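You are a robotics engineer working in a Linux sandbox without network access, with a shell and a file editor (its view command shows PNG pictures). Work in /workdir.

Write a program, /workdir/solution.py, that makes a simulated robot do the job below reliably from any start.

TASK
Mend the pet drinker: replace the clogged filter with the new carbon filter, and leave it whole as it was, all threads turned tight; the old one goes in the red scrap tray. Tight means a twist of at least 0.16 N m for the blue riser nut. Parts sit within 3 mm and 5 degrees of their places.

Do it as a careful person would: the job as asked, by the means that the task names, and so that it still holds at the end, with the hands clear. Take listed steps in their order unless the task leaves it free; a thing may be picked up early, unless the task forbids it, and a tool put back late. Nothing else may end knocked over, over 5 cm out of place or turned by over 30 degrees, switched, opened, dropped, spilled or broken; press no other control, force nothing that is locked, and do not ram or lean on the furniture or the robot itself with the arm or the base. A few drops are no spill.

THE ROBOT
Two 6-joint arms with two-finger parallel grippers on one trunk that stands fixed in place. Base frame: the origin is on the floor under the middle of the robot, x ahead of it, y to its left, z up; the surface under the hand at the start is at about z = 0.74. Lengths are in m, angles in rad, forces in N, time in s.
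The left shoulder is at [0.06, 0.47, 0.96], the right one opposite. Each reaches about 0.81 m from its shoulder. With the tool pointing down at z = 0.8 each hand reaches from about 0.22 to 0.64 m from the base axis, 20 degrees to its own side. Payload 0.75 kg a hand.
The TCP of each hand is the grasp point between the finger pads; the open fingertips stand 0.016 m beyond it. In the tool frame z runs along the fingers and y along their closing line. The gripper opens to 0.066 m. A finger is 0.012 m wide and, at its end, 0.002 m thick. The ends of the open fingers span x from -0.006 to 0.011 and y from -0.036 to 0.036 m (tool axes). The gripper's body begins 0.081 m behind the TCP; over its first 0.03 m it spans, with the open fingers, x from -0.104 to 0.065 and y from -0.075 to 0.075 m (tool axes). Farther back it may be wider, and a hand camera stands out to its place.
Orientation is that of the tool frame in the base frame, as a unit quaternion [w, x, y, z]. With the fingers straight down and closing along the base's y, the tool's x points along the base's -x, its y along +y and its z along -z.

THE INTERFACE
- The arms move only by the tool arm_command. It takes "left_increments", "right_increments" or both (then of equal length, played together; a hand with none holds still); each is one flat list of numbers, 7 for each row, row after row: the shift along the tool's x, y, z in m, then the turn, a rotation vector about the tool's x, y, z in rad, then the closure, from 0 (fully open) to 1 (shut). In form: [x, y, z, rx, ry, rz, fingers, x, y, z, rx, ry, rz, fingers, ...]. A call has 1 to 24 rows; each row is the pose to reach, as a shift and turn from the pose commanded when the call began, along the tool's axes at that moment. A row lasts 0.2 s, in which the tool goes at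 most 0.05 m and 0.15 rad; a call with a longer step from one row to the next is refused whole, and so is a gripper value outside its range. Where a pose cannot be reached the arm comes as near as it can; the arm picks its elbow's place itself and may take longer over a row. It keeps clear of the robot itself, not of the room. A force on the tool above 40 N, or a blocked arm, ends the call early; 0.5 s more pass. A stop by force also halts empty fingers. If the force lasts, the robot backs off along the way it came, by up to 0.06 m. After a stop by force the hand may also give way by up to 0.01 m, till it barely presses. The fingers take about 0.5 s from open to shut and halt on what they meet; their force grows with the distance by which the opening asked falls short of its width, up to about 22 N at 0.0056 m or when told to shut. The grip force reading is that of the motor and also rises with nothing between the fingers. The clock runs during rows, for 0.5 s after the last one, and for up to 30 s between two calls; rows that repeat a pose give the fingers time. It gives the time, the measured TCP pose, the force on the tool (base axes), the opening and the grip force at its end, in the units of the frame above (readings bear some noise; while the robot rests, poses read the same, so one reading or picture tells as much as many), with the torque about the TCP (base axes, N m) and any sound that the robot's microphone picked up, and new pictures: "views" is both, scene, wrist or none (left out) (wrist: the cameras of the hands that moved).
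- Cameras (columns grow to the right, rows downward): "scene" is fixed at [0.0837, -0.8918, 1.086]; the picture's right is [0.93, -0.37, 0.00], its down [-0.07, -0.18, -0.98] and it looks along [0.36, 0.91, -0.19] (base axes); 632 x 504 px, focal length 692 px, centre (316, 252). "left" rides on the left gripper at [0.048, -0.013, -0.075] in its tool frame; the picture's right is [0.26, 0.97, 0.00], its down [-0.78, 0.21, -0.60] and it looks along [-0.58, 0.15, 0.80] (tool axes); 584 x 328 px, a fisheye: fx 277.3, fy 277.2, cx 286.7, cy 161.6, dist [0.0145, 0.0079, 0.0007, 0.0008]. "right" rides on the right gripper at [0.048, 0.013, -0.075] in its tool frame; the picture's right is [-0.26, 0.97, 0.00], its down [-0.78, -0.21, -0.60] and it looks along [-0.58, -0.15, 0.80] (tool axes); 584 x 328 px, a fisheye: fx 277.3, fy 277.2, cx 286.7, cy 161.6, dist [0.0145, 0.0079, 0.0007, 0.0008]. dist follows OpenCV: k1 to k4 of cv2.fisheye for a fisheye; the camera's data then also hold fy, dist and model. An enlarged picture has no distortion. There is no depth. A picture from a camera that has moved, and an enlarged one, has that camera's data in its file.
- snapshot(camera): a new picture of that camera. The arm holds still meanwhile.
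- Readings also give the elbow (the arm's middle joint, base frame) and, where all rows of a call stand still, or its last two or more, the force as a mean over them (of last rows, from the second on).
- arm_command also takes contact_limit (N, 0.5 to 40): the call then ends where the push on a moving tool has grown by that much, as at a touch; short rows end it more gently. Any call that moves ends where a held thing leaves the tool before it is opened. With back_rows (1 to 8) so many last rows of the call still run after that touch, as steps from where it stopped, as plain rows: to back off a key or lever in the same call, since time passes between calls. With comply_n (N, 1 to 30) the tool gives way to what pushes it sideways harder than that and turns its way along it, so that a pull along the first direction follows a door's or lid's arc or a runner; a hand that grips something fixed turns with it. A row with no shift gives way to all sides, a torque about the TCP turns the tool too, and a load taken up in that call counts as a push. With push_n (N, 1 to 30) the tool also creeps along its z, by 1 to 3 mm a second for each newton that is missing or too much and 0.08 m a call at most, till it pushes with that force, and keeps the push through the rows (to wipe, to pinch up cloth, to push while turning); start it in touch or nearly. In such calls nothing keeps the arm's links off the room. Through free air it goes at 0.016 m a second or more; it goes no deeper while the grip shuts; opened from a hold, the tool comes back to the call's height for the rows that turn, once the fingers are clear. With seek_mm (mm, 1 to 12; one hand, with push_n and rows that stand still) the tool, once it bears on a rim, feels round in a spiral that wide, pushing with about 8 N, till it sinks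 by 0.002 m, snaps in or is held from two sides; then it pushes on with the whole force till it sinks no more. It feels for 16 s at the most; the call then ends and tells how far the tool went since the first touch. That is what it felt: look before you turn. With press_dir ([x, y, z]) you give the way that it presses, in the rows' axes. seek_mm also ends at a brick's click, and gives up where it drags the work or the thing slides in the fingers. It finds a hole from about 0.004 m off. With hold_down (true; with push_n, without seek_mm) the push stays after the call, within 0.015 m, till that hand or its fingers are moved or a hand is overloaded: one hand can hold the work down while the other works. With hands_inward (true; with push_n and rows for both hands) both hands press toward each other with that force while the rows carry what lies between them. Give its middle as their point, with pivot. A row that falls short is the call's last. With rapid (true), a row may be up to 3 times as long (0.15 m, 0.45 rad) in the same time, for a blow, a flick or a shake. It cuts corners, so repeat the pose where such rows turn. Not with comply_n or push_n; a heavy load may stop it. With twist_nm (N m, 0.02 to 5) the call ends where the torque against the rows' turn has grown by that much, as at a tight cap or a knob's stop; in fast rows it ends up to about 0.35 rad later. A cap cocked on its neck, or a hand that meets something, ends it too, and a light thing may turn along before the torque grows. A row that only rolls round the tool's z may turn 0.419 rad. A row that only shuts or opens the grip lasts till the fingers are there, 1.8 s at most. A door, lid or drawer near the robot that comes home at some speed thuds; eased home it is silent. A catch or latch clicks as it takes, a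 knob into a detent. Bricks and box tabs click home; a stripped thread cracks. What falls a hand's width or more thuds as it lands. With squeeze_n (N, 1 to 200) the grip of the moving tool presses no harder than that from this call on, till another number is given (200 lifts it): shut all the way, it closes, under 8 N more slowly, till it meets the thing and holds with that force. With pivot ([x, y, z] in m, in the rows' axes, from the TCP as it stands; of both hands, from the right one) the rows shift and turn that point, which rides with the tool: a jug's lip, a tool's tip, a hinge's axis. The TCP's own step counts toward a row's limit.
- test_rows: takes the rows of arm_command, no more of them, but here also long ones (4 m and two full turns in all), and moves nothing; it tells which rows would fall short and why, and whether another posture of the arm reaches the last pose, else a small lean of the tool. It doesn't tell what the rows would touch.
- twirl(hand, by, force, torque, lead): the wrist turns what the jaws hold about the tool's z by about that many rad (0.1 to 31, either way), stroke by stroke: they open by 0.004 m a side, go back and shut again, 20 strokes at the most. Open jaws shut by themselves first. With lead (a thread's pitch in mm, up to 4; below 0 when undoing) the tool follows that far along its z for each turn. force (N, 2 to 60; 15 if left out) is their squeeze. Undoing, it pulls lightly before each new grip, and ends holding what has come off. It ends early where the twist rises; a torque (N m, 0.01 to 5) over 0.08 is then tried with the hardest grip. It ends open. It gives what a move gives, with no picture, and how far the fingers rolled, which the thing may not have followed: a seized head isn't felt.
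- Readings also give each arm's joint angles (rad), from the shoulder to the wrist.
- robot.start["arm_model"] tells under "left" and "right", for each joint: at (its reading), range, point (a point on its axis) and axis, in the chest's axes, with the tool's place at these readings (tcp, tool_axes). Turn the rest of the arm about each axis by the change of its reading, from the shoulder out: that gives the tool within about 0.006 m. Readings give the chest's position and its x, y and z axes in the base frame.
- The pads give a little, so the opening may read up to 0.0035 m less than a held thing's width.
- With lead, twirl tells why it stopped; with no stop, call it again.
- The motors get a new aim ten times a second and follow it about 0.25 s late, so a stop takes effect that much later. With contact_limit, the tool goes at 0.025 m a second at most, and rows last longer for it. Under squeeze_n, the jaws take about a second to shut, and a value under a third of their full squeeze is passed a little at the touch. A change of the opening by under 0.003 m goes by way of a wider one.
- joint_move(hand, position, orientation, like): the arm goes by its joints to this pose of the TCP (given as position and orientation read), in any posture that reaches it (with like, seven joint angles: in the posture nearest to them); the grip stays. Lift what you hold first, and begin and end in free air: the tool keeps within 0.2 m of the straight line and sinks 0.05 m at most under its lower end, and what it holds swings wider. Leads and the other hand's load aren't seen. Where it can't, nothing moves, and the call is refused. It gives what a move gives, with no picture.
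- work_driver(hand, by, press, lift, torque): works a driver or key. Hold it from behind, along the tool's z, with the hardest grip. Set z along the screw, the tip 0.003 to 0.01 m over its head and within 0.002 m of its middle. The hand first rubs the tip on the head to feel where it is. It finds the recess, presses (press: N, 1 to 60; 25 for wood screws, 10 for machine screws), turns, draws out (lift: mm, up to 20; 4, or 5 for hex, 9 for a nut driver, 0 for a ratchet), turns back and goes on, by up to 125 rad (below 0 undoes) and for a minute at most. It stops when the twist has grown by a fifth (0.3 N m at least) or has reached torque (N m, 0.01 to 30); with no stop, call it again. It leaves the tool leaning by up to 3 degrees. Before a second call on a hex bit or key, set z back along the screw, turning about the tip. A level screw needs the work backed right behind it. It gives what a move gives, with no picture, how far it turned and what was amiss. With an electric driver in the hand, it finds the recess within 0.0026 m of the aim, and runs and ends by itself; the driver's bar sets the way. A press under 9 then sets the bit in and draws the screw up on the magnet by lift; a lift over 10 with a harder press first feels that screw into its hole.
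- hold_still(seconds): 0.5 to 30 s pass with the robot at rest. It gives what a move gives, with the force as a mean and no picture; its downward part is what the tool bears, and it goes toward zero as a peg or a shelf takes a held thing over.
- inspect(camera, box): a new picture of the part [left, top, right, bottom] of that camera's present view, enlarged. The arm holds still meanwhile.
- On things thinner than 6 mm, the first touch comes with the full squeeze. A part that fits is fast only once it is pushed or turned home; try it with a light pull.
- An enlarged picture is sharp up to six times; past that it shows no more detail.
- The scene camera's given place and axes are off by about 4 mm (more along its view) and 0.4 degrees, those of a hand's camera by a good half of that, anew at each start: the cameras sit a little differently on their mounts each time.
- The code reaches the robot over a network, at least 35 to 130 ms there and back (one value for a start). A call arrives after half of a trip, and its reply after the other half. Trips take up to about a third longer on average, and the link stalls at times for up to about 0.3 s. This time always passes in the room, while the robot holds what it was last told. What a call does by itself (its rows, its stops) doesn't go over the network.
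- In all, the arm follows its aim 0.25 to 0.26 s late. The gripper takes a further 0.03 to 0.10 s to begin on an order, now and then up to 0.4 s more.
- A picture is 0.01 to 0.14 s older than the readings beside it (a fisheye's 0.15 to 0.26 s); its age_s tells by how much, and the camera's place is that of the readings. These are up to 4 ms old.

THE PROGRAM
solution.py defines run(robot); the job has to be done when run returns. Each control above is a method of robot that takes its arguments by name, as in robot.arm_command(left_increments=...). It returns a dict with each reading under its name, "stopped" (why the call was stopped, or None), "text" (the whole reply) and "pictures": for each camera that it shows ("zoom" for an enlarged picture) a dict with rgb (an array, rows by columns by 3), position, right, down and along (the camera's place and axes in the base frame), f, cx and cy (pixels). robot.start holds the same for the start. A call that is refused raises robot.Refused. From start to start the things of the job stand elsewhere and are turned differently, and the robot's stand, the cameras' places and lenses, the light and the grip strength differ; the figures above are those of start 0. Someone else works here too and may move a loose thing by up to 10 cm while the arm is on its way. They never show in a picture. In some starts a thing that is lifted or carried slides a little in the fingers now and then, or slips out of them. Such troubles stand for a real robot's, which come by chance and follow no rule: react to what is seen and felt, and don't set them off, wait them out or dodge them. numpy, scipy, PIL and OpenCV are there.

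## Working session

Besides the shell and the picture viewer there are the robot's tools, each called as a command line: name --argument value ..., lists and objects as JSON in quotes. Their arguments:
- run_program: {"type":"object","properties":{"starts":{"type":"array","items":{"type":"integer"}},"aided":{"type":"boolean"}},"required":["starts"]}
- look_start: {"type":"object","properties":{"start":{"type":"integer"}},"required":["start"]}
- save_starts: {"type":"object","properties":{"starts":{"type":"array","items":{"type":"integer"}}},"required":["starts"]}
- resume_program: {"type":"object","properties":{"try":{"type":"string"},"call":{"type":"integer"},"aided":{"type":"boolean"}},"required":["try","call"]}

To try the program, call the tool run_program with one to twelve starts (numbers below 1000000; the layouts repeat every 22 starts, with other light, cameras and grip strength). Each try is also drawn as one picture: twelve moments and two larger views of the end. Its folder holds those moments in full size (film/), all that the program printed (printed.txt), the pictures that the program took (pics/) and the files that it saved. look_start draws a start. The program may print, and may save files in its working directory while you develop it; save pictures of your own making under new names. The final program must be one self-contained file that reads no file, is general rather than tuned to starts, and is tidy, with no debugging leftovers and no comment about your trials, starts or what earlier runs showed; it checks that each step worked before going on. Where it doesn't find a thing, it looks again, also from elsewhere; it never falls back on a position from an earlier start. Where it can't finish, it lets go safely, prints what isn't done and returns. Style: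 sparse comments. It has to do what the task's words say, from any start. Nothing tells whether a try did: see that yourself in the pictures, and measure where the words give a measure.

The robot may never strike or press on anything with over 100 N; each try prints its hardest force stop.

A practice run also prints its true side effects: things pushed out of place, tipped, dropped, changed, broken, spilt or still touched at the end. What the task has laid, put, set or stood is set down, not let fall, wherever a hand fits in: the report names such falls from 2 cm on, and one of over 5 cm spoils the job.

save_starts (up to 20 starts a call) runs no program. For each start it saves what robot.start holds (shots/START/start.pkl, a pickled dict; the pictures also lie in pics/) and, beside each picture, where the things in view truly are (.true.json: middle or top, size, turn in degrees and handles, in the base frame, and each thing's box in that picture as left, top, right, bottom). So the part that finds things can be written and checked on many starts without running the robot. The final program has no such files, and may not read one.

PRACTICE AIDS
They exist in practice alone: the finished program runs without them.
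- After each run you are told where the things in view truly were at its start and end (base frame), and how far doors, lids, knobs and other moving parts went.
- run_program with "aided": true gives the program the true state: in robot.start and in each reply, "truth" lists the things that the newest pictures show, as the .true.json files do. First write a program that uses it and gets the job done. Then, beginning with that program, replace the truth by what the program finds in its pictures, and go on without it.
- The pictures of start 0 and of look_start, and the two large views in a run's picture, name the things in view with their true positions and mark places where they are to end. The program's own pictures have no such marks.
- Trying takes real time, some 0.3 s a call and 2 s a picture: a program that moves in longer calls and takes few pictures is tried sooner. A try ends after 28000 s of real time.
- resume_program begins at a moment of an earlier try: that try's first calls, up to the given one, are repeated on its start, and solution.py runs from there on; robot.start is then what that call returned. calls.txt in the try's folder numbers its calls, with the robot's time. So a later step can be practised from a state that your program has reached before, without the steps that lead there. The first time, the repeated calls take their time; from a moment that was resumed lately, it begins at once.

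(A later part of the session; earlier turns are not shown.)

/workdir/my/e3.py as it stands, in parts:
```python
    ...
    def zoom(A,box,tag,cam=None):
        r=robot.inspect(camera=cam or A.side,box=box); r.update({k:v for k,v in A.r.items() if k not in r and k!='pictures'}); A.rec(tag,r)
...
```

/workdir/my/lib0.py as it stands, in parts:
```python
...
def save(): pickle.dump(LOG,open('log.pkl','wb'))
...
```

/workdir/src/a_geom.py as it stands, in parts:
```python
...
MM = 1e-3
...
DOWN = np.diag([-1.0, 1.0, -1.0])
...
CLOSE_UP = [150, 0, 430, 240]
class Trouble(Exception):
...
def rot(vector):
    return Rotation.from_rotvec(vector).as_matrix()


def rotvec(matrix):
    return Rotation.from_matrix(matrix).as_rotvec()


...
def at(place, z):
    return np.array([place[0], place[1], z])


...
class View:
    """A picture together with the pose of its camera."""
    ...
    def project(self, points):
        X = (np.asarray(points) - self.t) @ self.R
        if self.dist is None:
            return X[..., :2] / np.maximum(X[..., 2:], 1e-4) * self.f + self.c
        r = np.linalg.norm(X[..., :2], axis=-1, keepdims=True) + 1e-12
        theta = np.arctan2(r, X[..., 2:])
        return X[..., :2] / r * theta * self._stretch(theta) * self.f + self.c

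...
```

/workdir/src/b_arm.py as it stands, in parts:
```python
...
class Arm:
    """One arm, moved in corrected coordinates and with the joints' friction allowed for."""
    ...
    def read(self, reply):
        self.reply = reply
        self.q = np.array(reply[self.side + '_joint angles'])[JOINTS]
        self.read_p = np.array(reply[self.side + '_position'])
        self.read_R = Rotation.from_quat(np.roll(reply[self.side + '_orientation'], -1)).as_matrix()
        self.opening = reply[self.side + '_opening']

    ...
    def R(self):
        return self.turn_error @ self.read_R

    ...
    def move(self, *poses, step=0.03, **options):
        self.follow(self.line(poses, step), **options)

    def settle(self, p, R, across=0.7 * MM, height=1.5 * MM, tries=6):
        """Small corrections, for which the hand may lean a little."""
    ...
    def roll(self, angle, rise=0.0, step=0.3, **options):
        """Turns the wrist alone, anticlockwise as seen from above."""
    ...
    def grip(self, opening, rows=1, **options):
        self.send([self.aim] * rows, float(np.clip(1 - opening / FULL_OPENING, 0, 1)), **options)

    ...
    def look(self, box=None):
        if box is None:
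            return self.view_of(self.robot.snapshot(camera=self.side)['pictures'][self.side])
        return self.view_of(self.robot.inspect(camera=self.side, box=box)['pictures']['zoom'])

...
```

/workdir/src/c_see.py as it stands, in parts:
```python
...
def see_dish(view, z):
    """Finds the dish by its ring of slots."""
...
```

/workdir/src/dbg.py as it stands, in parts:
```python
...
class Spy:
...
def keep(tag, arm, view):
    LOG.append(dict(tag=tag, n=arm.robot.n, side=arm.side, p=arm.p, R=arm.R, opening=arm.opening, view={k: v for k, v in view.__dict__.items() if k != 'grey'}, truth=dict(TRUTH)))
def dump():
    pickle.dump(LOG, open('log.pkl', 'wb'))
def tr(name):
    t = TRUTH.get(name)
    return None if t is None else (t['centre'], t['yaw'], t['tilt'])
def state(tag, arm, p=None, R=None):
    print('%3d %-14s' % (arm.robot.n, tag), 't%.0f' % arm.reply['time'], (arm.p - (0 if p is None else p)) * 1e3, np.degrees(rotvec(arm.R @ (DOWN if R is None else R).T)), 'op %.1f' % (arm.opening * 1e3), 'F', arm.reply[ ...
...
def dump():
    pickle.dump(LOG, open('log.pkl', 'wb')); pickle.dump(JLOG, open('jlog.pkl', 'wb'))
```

run_program --starts '[3,6,12]' --aided true

```text
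start 3: the program crashed; ended at 10 s after 7 calls; force stops 0; side effects: none; picture: runs/011_start3/film.png
truly, at the start (base frame, m): carbon filter middle [0.311, 0.045, 0.76], turned 132.0 degrees; steel hair sieve middle [0.48, 0.202, 0.832], turned -90.0 degrees; white drinking dish middle [0.48, 0.202, 0.851], turned -90.0 degrees; green leaf spout middle [0.48, 0.202, 0.88], turned -90.0 degrees; blue riser nut middle [0.48, 0.202, 0.866], turned -90.0 degrees; orange spout cap middle [0.48, 0.202, 0.896], turned -90.0 degrees; drinker scrap top [0.525, -0.108, 0.753], turned -90.0 degrees; pet drinker tank middle [0.48, 0.202, 0.822], turned -90.0 degrees; grey drinker board middle [0.45, 0.202, 0.744], turned -90.0 degrees; red scrap tray middle [0.525, -0.108, 0.764], turned -90.0 degrees
truly, at the end (base frame, m): carbon filter middle [0.311, 0.045, 0.76], turned 132.0 degrees; steel hair sieve middle [0.48, 0.202, 0.832], turned -90.0 degrees; white drinking dish middle [0.48, 0.202, 0.851], turned -90.0 degrees; green leaf spout middle [0.48, 0.202, 0.88], turned -90.0 degrees; blue riser nut middle [0.48, 0.202, 0.866], turned -90.0 degrees; orange spout cap middle [0.48, 0.202, 0.896], turned -90.0 degrees; drinker scrap top [0.525, -0.108, 0.753], turned -90.0 degrees; pet drinker tank middle [0.48, 0.202, 0.822], turned -90.0 degrees; grey drinker board middle [0.45, 0.202, 0.744], turned -90.0 degrees; pet drinker leaflet middle [0.74, 0.202, 0.873], turned -90.0 degrees; white baking board middle [0.505, 0.202, 0.556], turned -90.0 degrees; red scrap tray middle [0.525, -0.108, 0.764], turned -90.0 degrees
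True [ 47.3 -12.8 -72.7]
tank [481.1 201.6 843. ] [0.4 0.  0. ] [ 0.   0.  -0.3]
cal [-0.07, 0, 0.02] [-0.8 -3.4  0.2] [-0.2 -0.2 57.3] -3.807997821442082
Traceback (most recent call last):
  File "solution.py", line 419, in run
    try: go(robot)
         ~~^^^^^^^
  File "solution.py", line 441, in go
    L.move((at(c,.945)+d,DOWN)); s=see_dish(pic('cal'),.843); print('cal',d,(s.p-c)*1e3,s.axis*57.3,np.degrees(s.yaw))
                                                                             ^^^
AttributeError: 'NoneType' object has no attribute 'p'

start 6: the program ran to its end; ended at 234 s after 185 calls; force stops 0; side effects: none; picture: runs/011_start6/film.png
truly, at the start (base frame, m): carbon filter middle [0.275, -0.083, 0.76], turned -14.0 degrees; steel hair sieve middle [0.43, 0.152, 0.832], turned -90.0 degrees; white drinking dish middle [0.43, 0.152, 0.851], turned -90.0 degrees; green leaf spout middle [0.43, 0.152, 0.88], turned -90.0 degrees; blue riser nut middle [0.43, 0.152, 0.866], turned -90.0 degrees; orange spout cap middle [0.43, 0.152, 0.896], turned -90.0 degrees; clogged filter middle [0.43, 0.152, 0.818], turned -90.0 degrees; drinker scrap top [0.475, -0.158, 0.753], turned -90.0 degrees; pet drinker tank middle [0.43, 0.152, 0.822], turned -90.0 degrees; red scrap tray middle [0.475, -0.158, 0.764], turned -90.0 degrees; grey drinker board middle [0.4, 0.152, 0.744], turned -90.0 degrees; pet drinker leaflet middle [0.69, 0.152, 0.873], turned -90.0 degrees
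truly, at the end (base frame, m): carbon filter middle [0.275, -0.083, 0.76], turned -14.0 degrees; steel hair sieve middle [0.303, 0.452, 0.76], turned -96.0 degrees; white drinking dish middle [0.465, 0.452, 0.757], turned -96.0 degrees; green leaf spout middle [0.279, 0.331, 0.756], turned -91.0 degrees; blue riser nut middle [0.363, 0.33, 0.755], turned -171.0 degrees; orange spout cap middle [0.27, 0.251, 0.757], turned -91.0 degrees; clogged filter middle [0.468, 0.301, 0.76], turned -96.0 degrees; drinker scrap top [0.475, -0.158, 0.753], turned -90.0 degrees; pet drinker tank middle [0.43, 0.156, 0.822], turned -95.0 degrees; grey drinker board middle [0.4, 0.152, 0.744], turned -90.0 degrees; pet drinker leaflet middle [0.69, 0.152, 0.873], turned -90.0 degrees; red scrap tray middle [0.475, -0.158, 0.764], turned -90.0 degrees
43, 0.152, 0.822], -90.0, 0)
 54 rolled 0       t64 [ 0.4 -0.7  1.5] [0. 0. 0.] op 32.2 F [-1.9, 2.1, 3.8] Tz -0.08
([0.43, 0.152, 0.868], -137.0, 0) ([0.43, 0.152, 0.822], -90.0, 0)
 60 rolled 1       t77 [ 0.2 -0.5  1. ] [0. 0. 0.] op 32.7 F [0.6, -1.2, -0.8] Tz -0.07
([0.43, 0.152, 0.87], 178.0, 0) ([0.43, 0.152, 0.822], -90.0, 0)
 67 rolled 2       t90 [ 0.5 -0.6  1.2] [0. 0. 0.] op 32.0 F [1.3, -1.6, 5.2] Tz -0.06
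([0.43, 0.152, 0.872], 132.0, 0) ([0.43, 0.152, 0.822], -90.0, 0)
 74 rolled 3       t103 [ 0.1 -0.4  3.4] [0. 0. 0.] op 32.9 F [1.4, -2.2, -1.9] Tz -0.06
([0.43, 0.152, 0.873], 87.0, 0) ([0.43, 0.152, 0.822], -90.0, 0)
 80 rolled 4       t115 [0.1 0.4 1.5] [0. 0. 0.] op 32.0 F [0.3, -0.4, 6.1] Tz -0.12
([0.43, 0.152, 0.875], 40.0, 0) ([0.43, 0.152, 0.822], -90.0, 0)
 86 rolled 5       t128 [-0.2 -0.1  2. ] [0. 0. 0.] op 33.0 F [-0.5, 0.8, -6.2] Tz -0.06
 87 pull           t129 [-2.4  1.5  0.2] [0. 0. 0.] op 33.0 F [-1.3, 1.4, -10.4] Tz -0.02
([0.427, 0.154, 0.877], -5.0, 0) ([0.427, 0.154, 0.822], -92.0, 0)
 96 rolled 6       t144 [ 1.2 -0.2  1.8] [0. 0. 0.] op 31.8 F [1.8, -0.7, 0.1] Tz -0.04
 97 pull           t145 [0.7 0.7 3.8] [0. 0. 0.] op 31.8 F [1.6, -1.1, -1.9] Tz -0.04
 99 pull2          t147 [0.6 0.6 7.4] [0. 0. 0.] op 31.8 F [2.0, -1.3, -3.2] Tz -0.07
([0.429, 0.157, 0.887], -51.0, 1) ([0.43, 0.156, 0.822], -95.0, 0)
107 down           t157 [ 0.5 -0.7 -0.2] [-0.1 -0.2 -0.1] op 31.8 F [-0.4, 1.8, 6.0] Tz 0.04
([0.43, 0.156, 0.822], -95.0, 0)
dish [-0.2  3.5 -0.1]
124 dish 6 [ 0.1 -1.6  0.5] t172 [-0.1  0.1  0.9] [-0.1  0.1  0. ] op 52.9 F [2.2, -1.0, -0.7] Tz 0.05
126 gripped        t174 [-0.   0.5  1.3] [ 0.   0.1 -0.1] op 27.0 F [1.8, -0.2, -0.4] Tz 0.0
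131 down           t182 [ 1.1 -2.5  1.1] [-0.2 -0.3 -0.1] op 27.0 F [-0.5, 1.5, 4.8] Tz 0.01
([0.43, 0.156, 0.822], -95.0, 0)
143 sieve 2 [2.1 0.  0.5] t194 [ 0.1 -0.6 -1.1] [-0.1  0.2  0. ] op 53.1 F [0.2, -0.6, 0.9] Tz 0.06
146 gripped        t195 [-0.   0.  -1.2] [ 0.   0.2 -0.1] op 25.0 F [-0.9, 0.3, 2.7] Tz 0.02
151 down           t204 [-0.5 -2.6 -0.9] [-0.2  0.3  0.1] op 25.0 F [-0.6, 0.5, 3.7] Tz 0.05
([0.43, 0.156, 0.822], -95.0, 0)
163 old 2 [ 1.  -0.7  0.8] t216 [-0.  -0.3 -0.9] [0.2 0.2 0. ] op 52.9 F [0.0, 0.7, -0.4] Tz 0.06
166 gripped        t217 [ 0.2  0.1 -1.1] [ 0.2  0.2 -0.1] op 24.7 F [1.6, -0.1, 4.8] Tz 0.05
171 down           t224 [-1.2 -1.9 -0.4] [-0.1  0.2 -0.5] op 24.7 F [-1.0, 0.0, 2.7] Tz 0.0
([0.43, 0.156, 0.822], -95.0, 0)
   [182 snapshot] None taken

start 12: the program crashed; ended at 9 s after 7 calls; force stops 0; side effects: none; picture: runs/011_start12/film.png
truly, at the start (base frame, m): carbon filter middle [0.301, -0.15, 0.76], turned 33.0 degrees; steel hair sieve middle [0.43, 0.052, 0.832], turned -90.0 degrees; white drinking dish middle [0.43, 0.052, 0.851], turned -90.0 degrees; green leaf spout middle [0.43, 0.052, 0.88], turned -90.0 degrees; blue riser nut middle [0.43, 0.052, 0.866], turned -90.0 degrees; orange spout cap middle [0.43, 0.052, 0.896], turned -90.0 degrees; drinker scrap top [0.475, -0.258, 0.753], turned -90.0 degrees; pet drinker tank middle [0.43, 0.052, 0.822], turned -90.0 degrees; grey drinker board middle [0.4, 0.052, 0.744], turned -90.0 degrees; red scrap tray middle [0.475, -0.258, 0.764], turned -90.0 degrees; pet drinker leaflet middle [0.69, 0.052, 0.873], turned -90.0 degrees
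truly, at the end (base frame, m): carbon filter middle [0.301, -0.15, 0.76], turned 33.0 degrees; steel hair sieve middle [0.43, 0.052, 0.832], turned -90.0 degrees; white drinking dish middle [0.43, 0.052, 0.851], turned -90.0 degrees; green leaf spout middle [0.43, 0.052, 0.88], turned -90.0 degrees; blue riser nut middle [0.43, 0.052, 0.866], turned -90.0 degrees; orange spout cap middle [0.43, 0.052, 0.896], turned -90.0 degrees; clogged filter middle [0.43, 0.052, 0.818], turned -90.0 degrees; drinker scrap top [0.475, -0.258, 0.753], turned -90.0 degrees; pet drinker tank middle [0.43, 0.052, 0.822], turned -90.0 degrees; grey drinker board middle [0.4, 0.052, 0.744], turned -90.0 degrees; pet drinker leaflet middle [0.69, 0.052, 0.873], turned -90.0 degrees; white baking board middle [0.455, 0.052, 0.556], turned -90.0 degrees; red scrap tray middle [0.475, -0.258, 0.764], turned -90.0 degrees
True [ 47.2 -11.9 -76.7]
tank [431.7  51.4 843. ] [-3.8  2.5 -0. ] [0.  0.  3.3]
cal [-0.07, 0, 0.02] [ 2.2 -0.2  0.3] [-0.6  0.3 57.3] -0.20281046440394956
Traceback (most recent call last):
  File "solution.py", line 419, in run
    try: go(robot)
         ~~^^^^^^^
  File "solution.py", line 441, in go
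    L.move((at(c,.945)+d,DOWN)); s=see_dish(pic('cal'),.843); print('cal',d,(s.p-c)*1e3,s.axis*57.3,np.degrees(s.yaw))
                                                                             ^^^
AttributeError: 'NoneType' object has no attribute 'p'
```

```bash
cd /workdir && cat > my/show.py <<'E'
import sys,pickle,numpy as np,cv2,re
from PIL import Image
run,pat,cols,scale=sys.argv[1],sys.argv[2],int(sys.argv[3]),float(sys.argv[4])
ims=[]
for r in run.split(','):
  for e in pickle.load(open('runs/%s/log.pkl'%r,'rb')):
    if re.search(pat,e['tag']):
        im=cv2.resize(e['view']['rgb'],None,fx=scale,fy=scale,interpolation=cv2.INTER_AREA).copy()
        cv2.putText(im,'%d %s'%(e['n'],e['tag']),(3,14),0,.45,(255,255,0),1); ims.append(im)
h=max(i.shape[0] for i in ims); w=max(i.shape[1] for i in ims)
out=np.zeros((h*((len(ims)-1)//cols+1),w*cols,3),np.uint8)
for k,i in enumerate(ims): out[k//cols*h:k//cols*h+i.shape[0],k%cols*w:k%cols*w+i.shape[1]]=i
Image.fromarray(out).save('my/a.png'); print(len(ims))
E
python3 my/show.py 011_start6 'dish|sieve|old|clog|low' 5 0.68
```

```text
20
```

View /workdir/my/a.png

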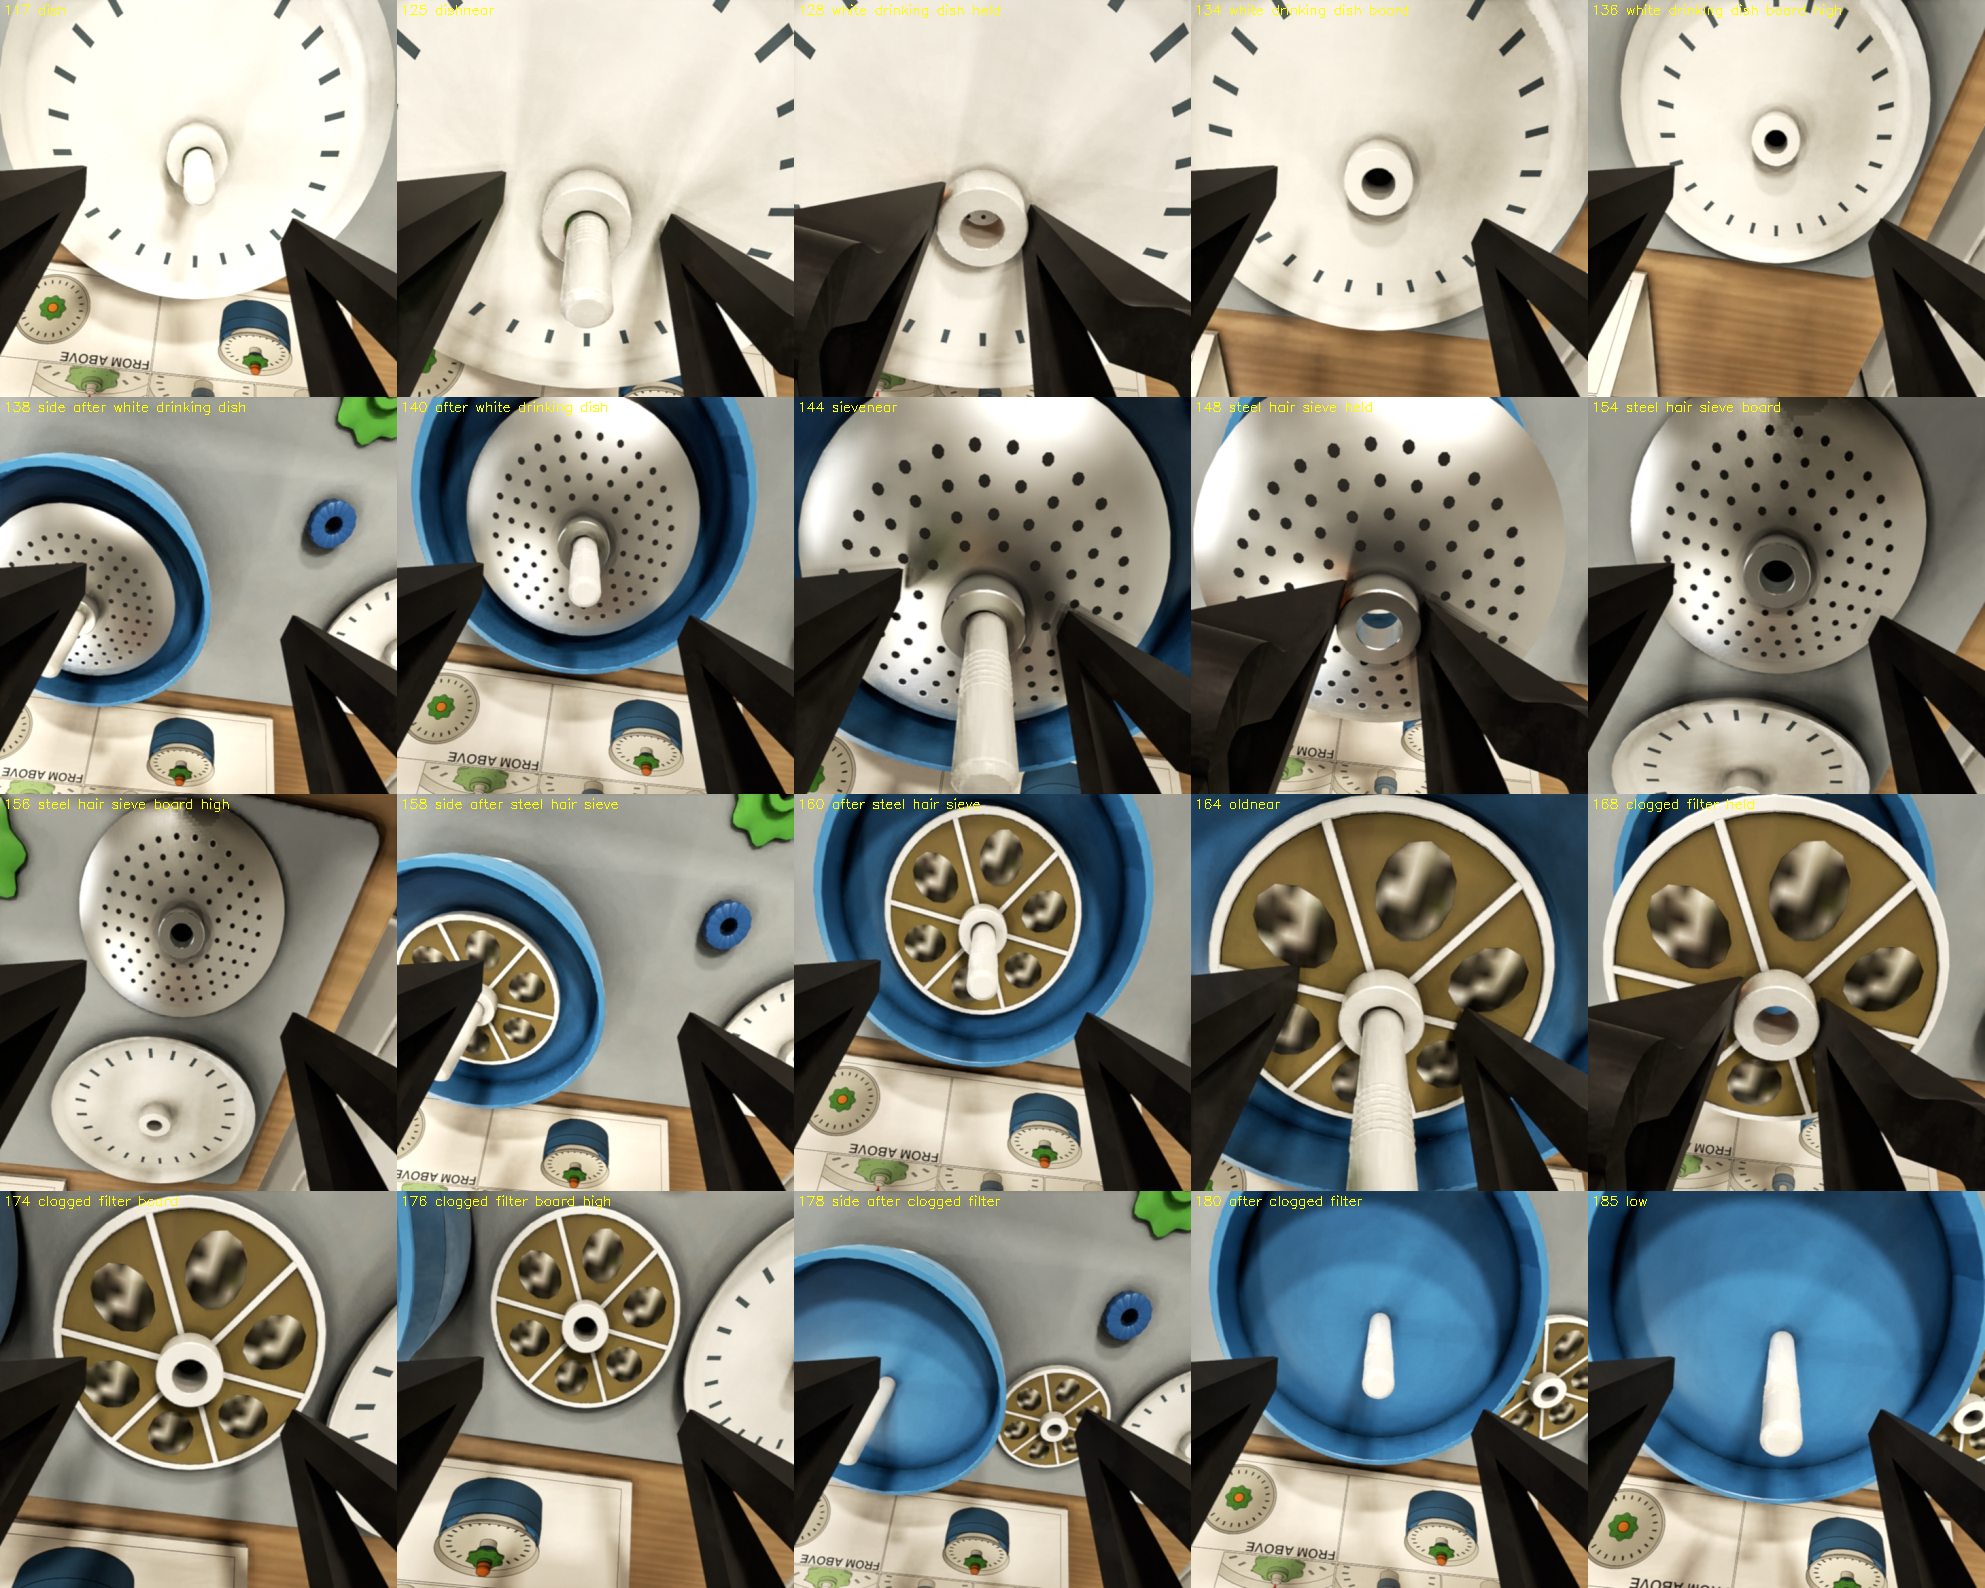

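```bash
cd /workdir && cat > my/e8.py <<'E'
def run(robot):
    robot=Spy(robot)
    try: go(robot)
    finally: dump()
def go(robot):
    print([k for k in robot.start if not k.startswith(('left','right'))])
    S=pickle.load(open('/workdir/runs/011_start6/state.pkl','rb'))
    L=Arm.__new__(Arm); L.__dict__.update(S['L']); L.robot=robot; c=S['c']; spots=S['spots']
    def goto(tag,p,R=DOWN,height=1.2*MM,**kw):
        L.move((p,R),**kw); e=(L.p-p)*1e3; n=robot.n; L.settle(p,R,height=height); state(tag+' %d'%(robot.n-n),L,p,R)
    def pic(tag,box=CLOSE_UP):
        v=L.look(box); keep(tag,L,v); return v
    def fetch(name):
        p=spots[name]
        L.move((at(L.p,.94),DOWN),(at(p,.94),DOWN),(p+[0,0,.02],DOWN),closure=.2); goto('at '+name,p+[0,0,.001]); L.grip(0)
        L.move((at(p,.93),DOWN),(at(c+[0,.08,0],.935),DOWN)); pic(name+' side'); pic(name+' side wide',[60,0,400,280])
    def insert(name,hover,seat,offsets=([0,0],)):
        for o in offsets:
            p=at(c[:2]+np.array(o)*MM,hover)
            L.move((at(L.p,hover+.005),DOWN),(p+[0,0,.005],DOWN)); goto('hover %s'%o,p); pic(name+' hover'); a=tr(name)
            L.move((L.p-[0,0,.011],L.R),step=.003,touching=True); state('probe',L,p); pic(name+' probe'); print(a,tr(name),tr('pet drinker tank'))
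            ok=L.p[2]<hover-.007
        if not ok: raise Trouble('no')
        L.move((at(c,seat+.004),DOWN),step=.01); state('near',L,at(c,seat))
        L.move((at(c,seat-.003),DOWN),step=.003,touching=True); state('seat',L,at(c,seat))
    def release(name):
        L.grip(L.opening+.014); L.move((at(c,.93),DOWN),closure=0); pic('put '+name); print(tr(name),tr('pet drinker tank'))
    n='clogged filter'; fetch(n); insert(n,.927,.836,([5,0],[3,0],[2,0],[-3,0],[0,3],[0,-2],[0,0])); release(n)
    n='steel hair sieve'; fetch(n); insert(n,.922,.850); release(n)
    n='white drinking dish'; fetch(n); insert(n,.921,.866); release(n)
    s=see_dish(pic('dish'),.843); print((s.p-c)*1e3); c=s.p
    n='blue riser nut'; fetch(n); insert(n,.917,.891)
    z=L.p[2]
    for k in range(9):
        slow=k>=5
        L.roll(-2.75-L.q[5],rise=-.0017,step=.1 if slow else .3,twist_nm=.25) if not slow else [L.roll(-1.375,rise=-.0004,step=.07,twist_nm=.25) for i in range(4) if i==0 or not L.reply['stopped']]
        state('turned %d'%k,L,at(c,.879),L.R); stop=L.reply['stopped']; print(L.q[5]); pic('nut'); print(tr(n),tr('pet drinker tank'))
        z=L.p[2]
        L.grip(.05)
        if stop: break
        L.roll(2.75-L.q[5]); L.settle(at(c,z),rot([0,0,rotvec(L.R@DOWN.T)[2]])@DOWN,across=1*MM); L.grip(0)
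    L.move((at(c,.93),L.R),closure=0); L.roll(rotvec(DOWN@L.R.T)[2])
    s=see_dish(pic('dish'),.843); print((s.p-c)*1e3); c=s.p
    n='green leaf spout'; fetch(n); insert(n,.9235,.8985); release(n)
    n='orange spout cap'; fetch(n); goto('cap',at(c,.917))
    for k in range(6):
        L.move((at(c,.911-.003*k),DOWN),step=.002,touching=True); state('press',L,at(c,.906)); pic('cap'); print(tr(n))
        if L.reply['left_ft_force'][2]>22: break
    L.move((at(c,.906),DOWN)); release(n)
E
cat src/a_geom.py src/b_arm.py src/c_see.py src/dbg.py my/e8.py > solution.py; python3 -c "import solution"; tail -2 runs/011_start6/calls.txt
```

```text
184 233.9 s arm_command
185 234.0 s inspect
```

resume_program --try "011_start6" --call 185 --aided true

```text
start 6: the program crashed; ended at 359 s after 119 calls; force stops 0; side effects: drinker nut is still touched; picture: runs/012_start6/film.png
truly, at the start (base frame, m): carbon filter middle [0.275, -0.083, 0.76], turned -14.0 degrees; steel hair sieve middle [0.43, 0.152, 0.832], turned -90.0 degrees; white drinking dish middle [0.43, 0.152, 0.851], turned -90.0 degrees; green leaf spout middle [0.43, 0.152, 0.88], turned -90.0 degrees; blue riser nut middle [0.43, 0.152, 0.866], turned -90.0 degrees; orange spout cap middle [0.43, 0.152, 0.896], turned -90.0 degrees; clogged filter middle [0.43, 0.152, 0.818], turned -90.0 degrees; drinker scrap top [0.475, -0.158, 0.753], turned -90.0 degrees; pet drinker tank middle [0.43, 0.152, 0.822], turned -90.0 degrees; red scrap tray middle [0.475, -0.158, 0.764], turned -90.0 degrees; grey drinker board middle [0.4, 0.152, 0.744], turned -90.0 degrees; pet drinker leaflet middle [0.69, 0.152, 0.873], turned -90.0 degrees
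truly, at the end (base frame, m): carbon filter middle [0.275, -0.083, 0.76], turned -14.0 degrees; steel hair sieve middle [0.43, 0.155, 0.832], turned -96.0 degrees; white drinking dish middle [0.43, 0.155, 0.852], turned -93.0 degrees; green leaf spout middle [0.279, 0.33, 0.756], turned -91.0 degrees; blue riser nut middle [0.437, 0.154, 0.901], turned -170.0 degrees; orange spout cap middle [0.269, 0.251, 0.757], turned -91.0 degrees; clogged filter middle [0.43, 0.155, 0.818], turned -94.0 degrees; drinker scrap top [0.475, -0.158, 0.753], turned -90.0 degrees; pet drinker tank middle [0.43, 0.156, 0.822], turned -94.0 degrees; grey drinker board middle [0.4, 0.152, 0.744], turned -90.0 degrees; pet drinker leaflet middle [0.69, 0.152, 0.873], turned -90.0 degrees; red scrap tray middle [0.475, -0.158, 0.764], turned -90.0 degrees
-0.1] op 25.2 F [1.1, 0.2, 0.9] Tz 0.03
 62 seat           t292 [ 1.  -0.2  0.7] [-0.3 -0.4 -0. ] op 25.2 F [1.5, 1.5, 9.0] Tz 0.03
([0.429, 0.155, 0.818], -94.0, 0) ([0.43, 0.156, 0.822], -94.0, 0)
 68 at steel hair sieve 1 t301 [-0.1 -0.2 -1. ] [ 0.5  0.1 -0.1] op 52.9 F [-0.6, 0.8, 1.4] Tz -0.03
 74 hover [0, 0] 0 t309 [ 0.5 -0.3 -0.2] [-0.1 -0.3  0.1] op 24.9 F [-0.5, 0.0, 0.6] Tz -0.01
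 76 probe          t310 [ 0.8 -0.4 -8. ] [-0.2 -0.3  0.1] op 24.9 F [-1.0, -0.3, 5.7] Tz 0.05
([0.431, 0.156, 0.904], -93.0, 2) ([0.432, 0.155, 0.897], -93.0, 2) ([0.43, 0.156, 0.822], -94.0, 0)
 78 near           t313 [0.2 0.3 5.9] [ 0.  -0.1  0.3] op 24.9 F [-3.2, 0.5, 3.4] Tz 0.03
 79 seat           t314 [ 0.4  0.1 -0.2] [0.  0.2 0. ] op 24.9 F [-3.2, 3.0, 6.8] Tz 0.04
([0.429, 0.156, 0.832], -96.0, 0) ([0.43, 0.156, 0.822], -94.0, 0)
 86 at white drinking dish 2 t324 [ 0.5 -0.2  1.2] [ 0.6  0.1 -0.2] op 52.8 F [0.3, -0.3, -1.9] Tz -0.01
 93 hover [0, 0] 1 t332 [ 0.1  0.6 -0.3] [ 0.3 -0.1 -0.1] op 27.3 F [0.9, -0.5, -2.1] Tz -0.01
 95 probe          t334 [  0.5   0.2 -10.4] [ 0.2 -0.3 -0. ] op 27.3 F [-1.1, 0.5, 0.3] Tz -0.01
([0.43, 0.156, 0.902], -93.0, 1) ([0.429, 0.156, 0.891], -93.0, 1) ([0.43, 0.156, 0.822], -94.0, 0)
 97 near           t336 [0.1 0.1 5.6] [-0.2 -0.2 -0.1] op 27.3 F [0.9, 0.1, 0.9] Tz 0.08
 98 seat           t337 [ 1.1 -0.5  3.6] [-0.2 -0.4  0.1] op 27.3 F [-0.9, 1.8, 10.1] Tz -0.02
([0.43, 0.155, 0.852], -93.0, 0) ([0.43, 0.156, 0.822], -94.0, 0)
[ 0.3 -0.5  0.3]
104 at blue riser nut 0 t345 [-0.2 -0.4  0.1] [-0.2 -0.2 -0.2] op 53.0 F [-0.2, -1.2, 1.5] Tz 0.02
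116 hover [0, 0] 6 t358 [ 0.7  0.5 -0.7] [-0.3 -0.2 -0.1] op 31.9 F [1.3, -0.6, -0.8] Tz 0.02
118 probe          t359 [ 2.5 -0.6 -3.6] [-0.8 -0.9 -0.3] op 31.9 F [-0.7, 1.5, 11.0] Tz 0.06
([0.435, 0.155, 0.904], -170.0, 1) ([0.437, 0.154, 0.901], -170.0, 2) ([0.43, 0.156, 0.822], -94.0, 0)
Traceback (most recent call last):
  File "solution.py", line 419, in run
    try: go(robot)
         ~~^^^^^^^
  File "solution.py", line 448, in go
    n='blue riser nut'; fetch(n); insert(n,.917,.891)
                                  ~~~~~~^^^^^^^^^^^^^
  File "solution.py", line 439, in insert
    if not ok: raise Trouble('no')
               ^^^^^^^^^^^^^^^^^^^
<run_path>.Trouble: no
```

```bash
cd /workdir && head -32 runs/012_start6/printed.txt | cut -c1-190; python3 my/show.py 012_start6 'side|dish hover|dish probe|nut|sieve hover' 5 0.68
```

```text
['stopped', 'text', 'time', 'chest position', 'chest axes', '1.68 times; it has an f, cx and cy of its own', 'truth', 'pictures', 'arm_model']
  4 at clogged filter 2 t239 [ 0.  -0.3  0.1] [ 0.4 -0.1  0. ] op 52.9 F [1.9, -0.7, -2.4] Tz 0.02
 16 hover [5, 0] 6 t252 [0.3 1.1 0.3] [0.6 0.5 0.1] op 25.2 F [-2.1, 1.1, -0.7] Tz -0.01
 18 probe          t253 [ 4.5 -0.7 -3. ] [-0.1 -0.4  0.2] op 25.2 F [0.4, -0.5, 7.8] Tz 0.03
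([0.434, 0.157, 0.908], -94.0, 0) ([0.437, 0.155, 0.905], -94.0, 6) ([0.43, 0.156, 0.822], -94.0, 0)
 27 hover [3, 0] 6 t262 [-0.   0.1  0.7] [ 0.  -0.2 -0. ] op 25.2 F [0.6, -0.8, 0.5] Tz 0.03
 29 probe          t263 [ -0.7  -0.7 -10. ] [ 0.  -0.1 -0.2] op 25.2 F [0.5, -0.1, 1.3] Tz 0.04
([0.431, 0.156, 0.909], -94.0, 6) ([0.43, 0.155, 0.898], -95.0, 6) ([0.43, 0.156, 0.822], -94.0, 0)
 34 hover [2, 0] 2 t268 [0.5 0.2 0.3] [ 0.2 -0.1 -0.1] op 25.2 F [1.2, -1.5, -1.3] Tz -0.03
 36 probe          t269 [  0.1   0.2 -13.4] [0.2 0.1 0. ] op 25.2 F [0.3, -1.2, -0.2] Tz 0.0
([0.43, 0.156, 0.908], -94.0, 6) ([0.43, 0.156, 0.894], -94.0, 6) ([0.43, 0.156, 0.822], -94.0, 0)
 39 hover [-3, 0] 0 t272 [0.3 0.  0.2] [ 0.2 -0.1 -0.2] op 25.2 F [-0.4, -0.5, 1.1] Tz 0.01
 41 probe          t273 [ 3.3  0.  -8.6] [-0.1 -1.  -0.2] op 25.2 F [2.6, -0.9, 1.7] Tz 0.03
([0.425, 0.156, 0.908], -95.0, 6) ([0.429, 0.156, 0.899], -94.0, 2) ([0.43, 0.156, 0.822], -94.0, 0)
 44 hover [0, 3] 0 t276 [-0.5  0.  -0. ] [-0.2 -0.1 -0.1] op 25.2 F [0.4, -0.2, 1.8] Tz -0.04
 46 probe          t277 [ 1.1 -1.6 -9.9] [-0.6 -0.6 -0. ] op 25.2 F [2.3, -2.8, 1.9] Tz 0.05
([0.428, 0.159, 0.908], -94.0, 3) ([0.43, 0.157, 0.898], -94.0, 3) ([0.43, 0.156, 0.822], -94.0, 0)
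 50 hover [0, -2] 1 t281 [-0.5  0.2 -0.7] [0.3 0.2 0.1] op 25.2 F [0.5, -0.1, -2.4] Tz 0.1
 52 probe          t282 [  1.5   0.8 -11.2] [ 0.4 -0.2  0.1] op 25.2 F [-0.5, 2.0, 0.9] Tz 0.02
([0.428, 0.154, 0.907], -94.0, 3) ([0.43, 0.155, 0.897], -94.0, 3) ([0.43, 0.156, 0.822], -94.0, 0)
 57 hover [0, 0] 2 t286 [ 0.6 -0.3 -0.8] [-0.1 -0.1 -0. ] op 25.2 F [0.4, -0.7, 0.0] Tz -0.01
 59 probe          t288 [ 1.4 -0.6 -9.5] [-0.1 -0.2  0.1] op 25.2 F [0.6, 0.7, 1.9] Tz 0.04
([0.429, 0.156, 0.907], -94.0, 3) ([0.43, 0.155, 0.899], -94.0, 3) ([0.43, 0.156, 0.822], -94.0, 0)
 61 near           t291 [1.2 0.2 6.3] [-0.1 -0.4 -0.1] op 25.2 F [1.1, 0.2, 0.9] Tz 0.03
 62 seat           t292 [ 1.  -0.2  0.7] [-0.3 -0.4 -0. ] op 25.2 F [1.5, 1.5, 9.0] Tz 0.03
([0.429, 0.155, 0.818], -94.0, 0) ([0.43, 0.156, 0.822], -94.0, 0)
 68 at steel hair sieve 1 t301 [-0.1 -0.2 -1. ] [ 0.5  0.1 -0.1] op 52.9 F [-0.6, 0.8, 1.4] Tz -0.03
 74 hover [0, 0] 0 t309 [ 0.5 -0.3 -0.2] [-0.1 -0.3  0.1] op 24.9 F [-0.5, 0.0, 0.6] Tz -0.01
 76 probe          t310 [ 0.8 -0.4 -8. ] [-0.2 -0.3  0.1] op 24.9 F [-1.0, -0.3, 5.7] Tz 0.05
([0.431, 0.156, 0.904], -93.0, 2) ([0.432, 0.155, 0.897], -93.0, 2) ([0.43, 0.156, 0.822], -94.0, 0)
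 78 near           t313 [0.2 0.3 5.9] [ 0.  -0.1  0.3] op 24.9 F [-3.2, 0.5, 3.4] Tz 0.03
 79 seat           t314 [ 0.4  0.1 -0.2] [0.  0.2 0. ] op 24.9 F [-3.2, 3.0, 6.8] Tz 0.04
13
```

View /workdir/my/a.png

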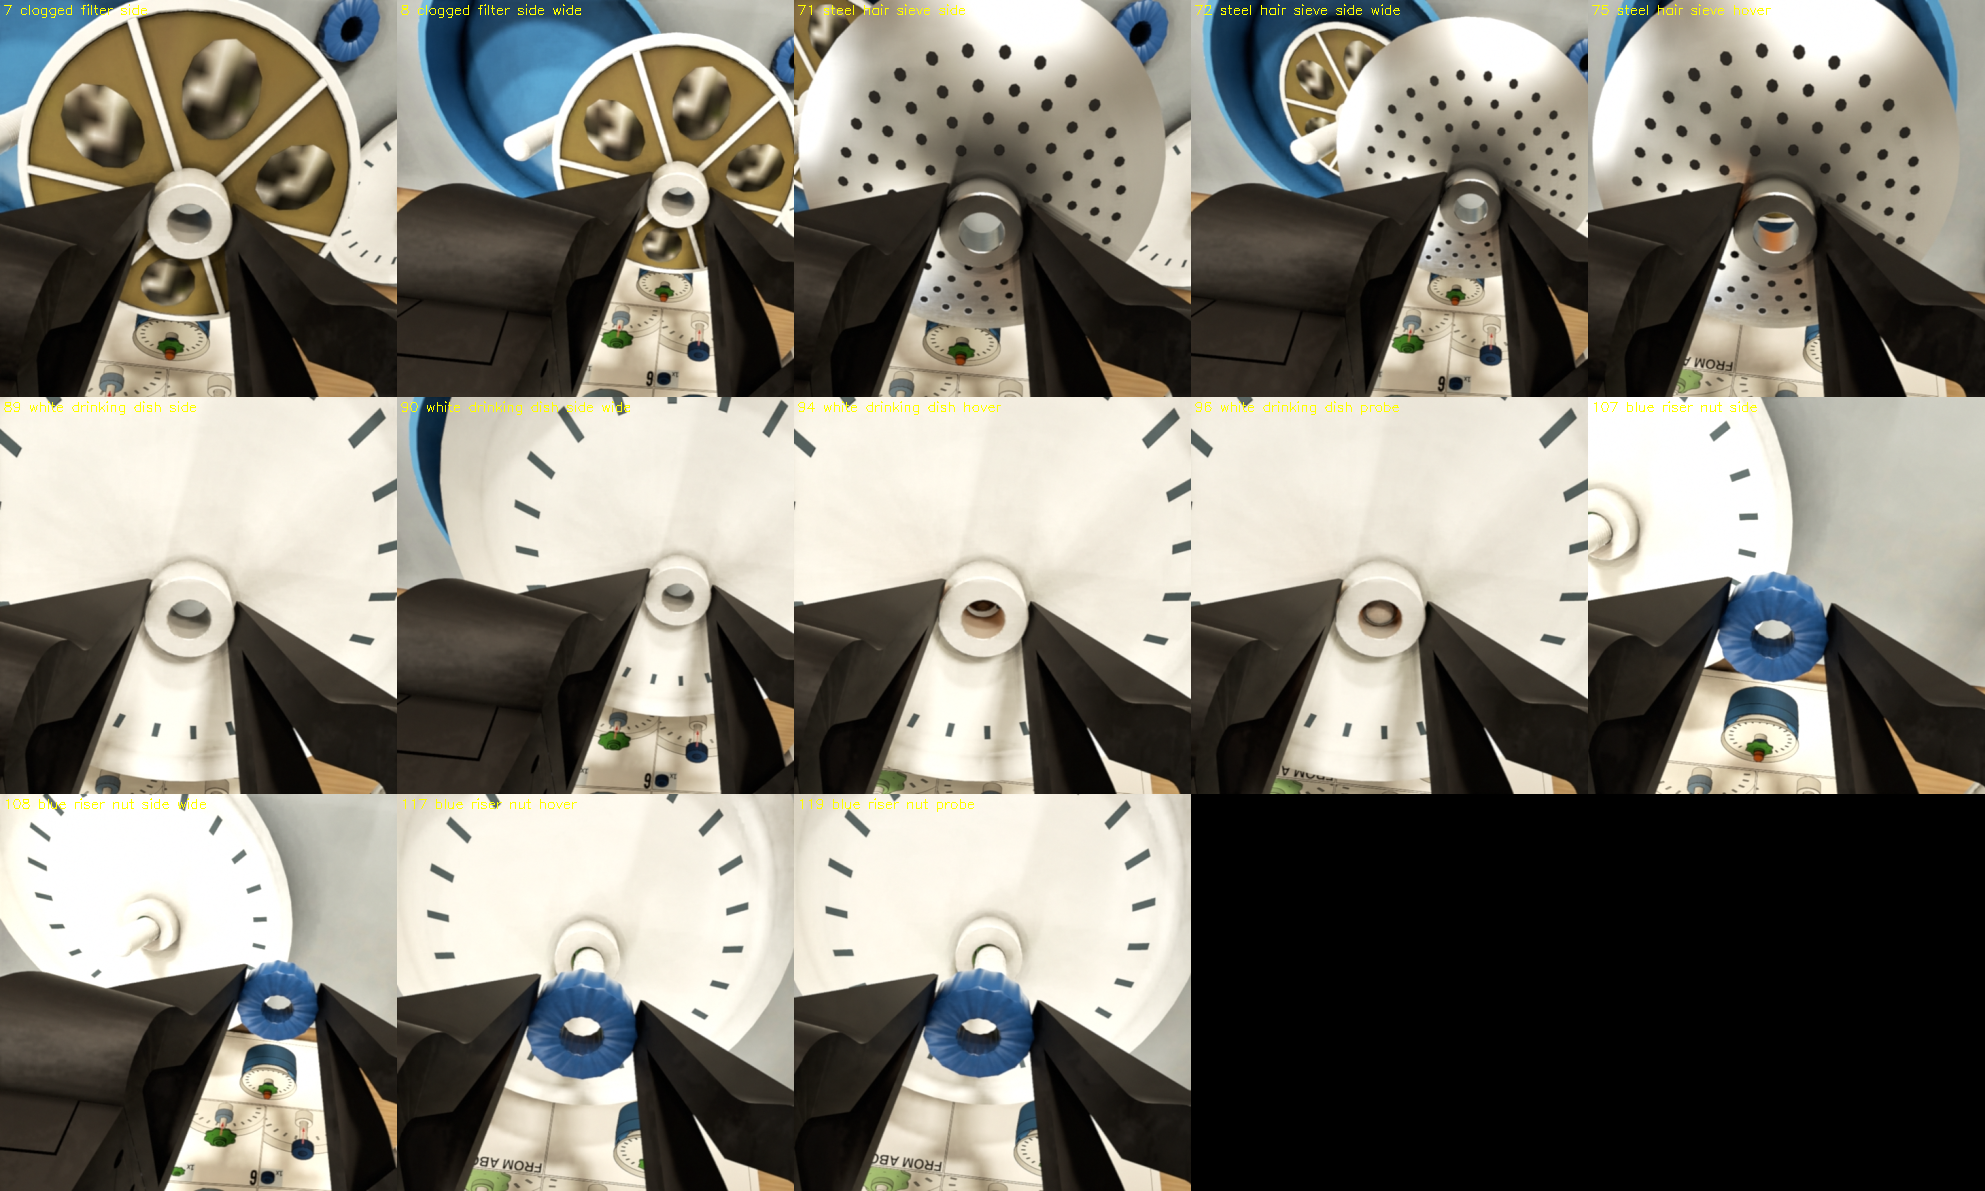

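```bash
cd /workdir
cat > my/off.py <<'E'
import pickle,re,sys,os
for f in ('a_geom','b_arm','c_see'): exec(open('/workdir/src/%s.py'%f).read())
np.set_printoptions(precision=2,suppress=True,linewidth=200)
def mk(e):
    v=View.__new__(View); v.__dict__.update(e['view']); v.grey=cv2.cvtColor(v.rgb,cv2.COLOR_RGB2GRAY).astype(np.float32); return v
def logs(runs,pat):
    for r in runs.split(','):
        for e in pickle.load(open('/workdir/runs/%s/log.pkl'%r,'rb')):
            if re.search(pat,e['tag']): e['run']=r; e['v']=mk(e); yield e
def save(ims,cols,name='my/a.png',scale=1):
    from PIL import Image
    ims=[cv2.resize(i,None,fx=scale,fy=scale,interpolation=cv2.INTER_AREA) for i in ims]
    h=max(i.shape[0] for i in ims); w=max(i.shape[1] for i in ims)
    out=np.zeros((h*((len(ims)-1)//cols+1),w*cols,3),np.uint8)
    for k,i in enumerate(ims): out[k//cols*h:k//cols*h+i.shape[0],k%cols*w:k%cols*w+i.shape[1]]=i
    Image.fromarray(out).save(name)
def ortho(v,c,z,half,res):
    g=np.arange(-half,half,res); X,Y=np.meshgrid(g,-g)
    uv=v.project(np.dstack([X+c[0],Y+c[1],np.full_like(X,z)])).astype(np.float32)
    return cv2.remap(v.rgb,uv[...,0],uv[...,1],cv2.INTER_CUBIC)
E
cat > my/g1.py <<'E'
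exec(open('my/off.py').read())
ims=[]
for e in logs('011_start6','steel hair sieve board$|after white drinking dish'):
    if 'side' in e['tag']: continue
    z=.749+.008 if 'board' in e['tag'] else .821+.008
    ims.append(ortho(e['v'],e['p'],z,.07,.00025))
for e in logs('011_start6','leaf spout board$'):
    ims.append(ortho(e['v'],e['p'],.749+.003,.035,.000125))
from PIL import Image
for f in ('017','038'):
    im=np.array(Image.open('runs/009_start3/pics/%s_zoom.png'%f).convert('RGB')); ims.append(im[:,40:600].copy())
import glob
print(glob.glob('runs/007_start5/*'),glob.glob('runs/007_start5/pics/*png'))
ims.append(np.array(Image.open(sorted(glob.glob('runs/007_start5/pics/*zoom.png'))[0]).convert('RGB'))[:560,:560])
save(ims,3)
E
python3 my/g1.py
```

```text
['runs/007_start5/film', 'runs/007_start5/calls.txt', 'runs/007_start5/solution.py', 'runs/007_start5/printed.txt', 'runs/007_start5/pics', 'runs/007_start5/log.pkl', 'runs/007_start5/film.png'] ['runs/007_start5/pics/008_zoom.png', 'runs/007_start5/pics/000_scene.png', 'runs/007_start5/pics/005_zoom.png', 'runs/007_start5/pics/000_left.png', 'runs/007_start5/pics/022_zoom.png', 'runs/007_start5/pics/012_zoom.png', 'runs/007_start5/pics/000_right.png', 'runs/007_start5/pics/020_zoom.png', 'runs/007_start5/pics/016_zoom.png', 'runs/007_start5/pics/010_zoom.png', 'runs/007_start5/pics/025_zoom.png', 'runs/007_start5/pics/028_zoom.png', 'runs/007_start5/pics/002_zoom.png', 'runs/007_start5/pics/015_zoom.png']
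```

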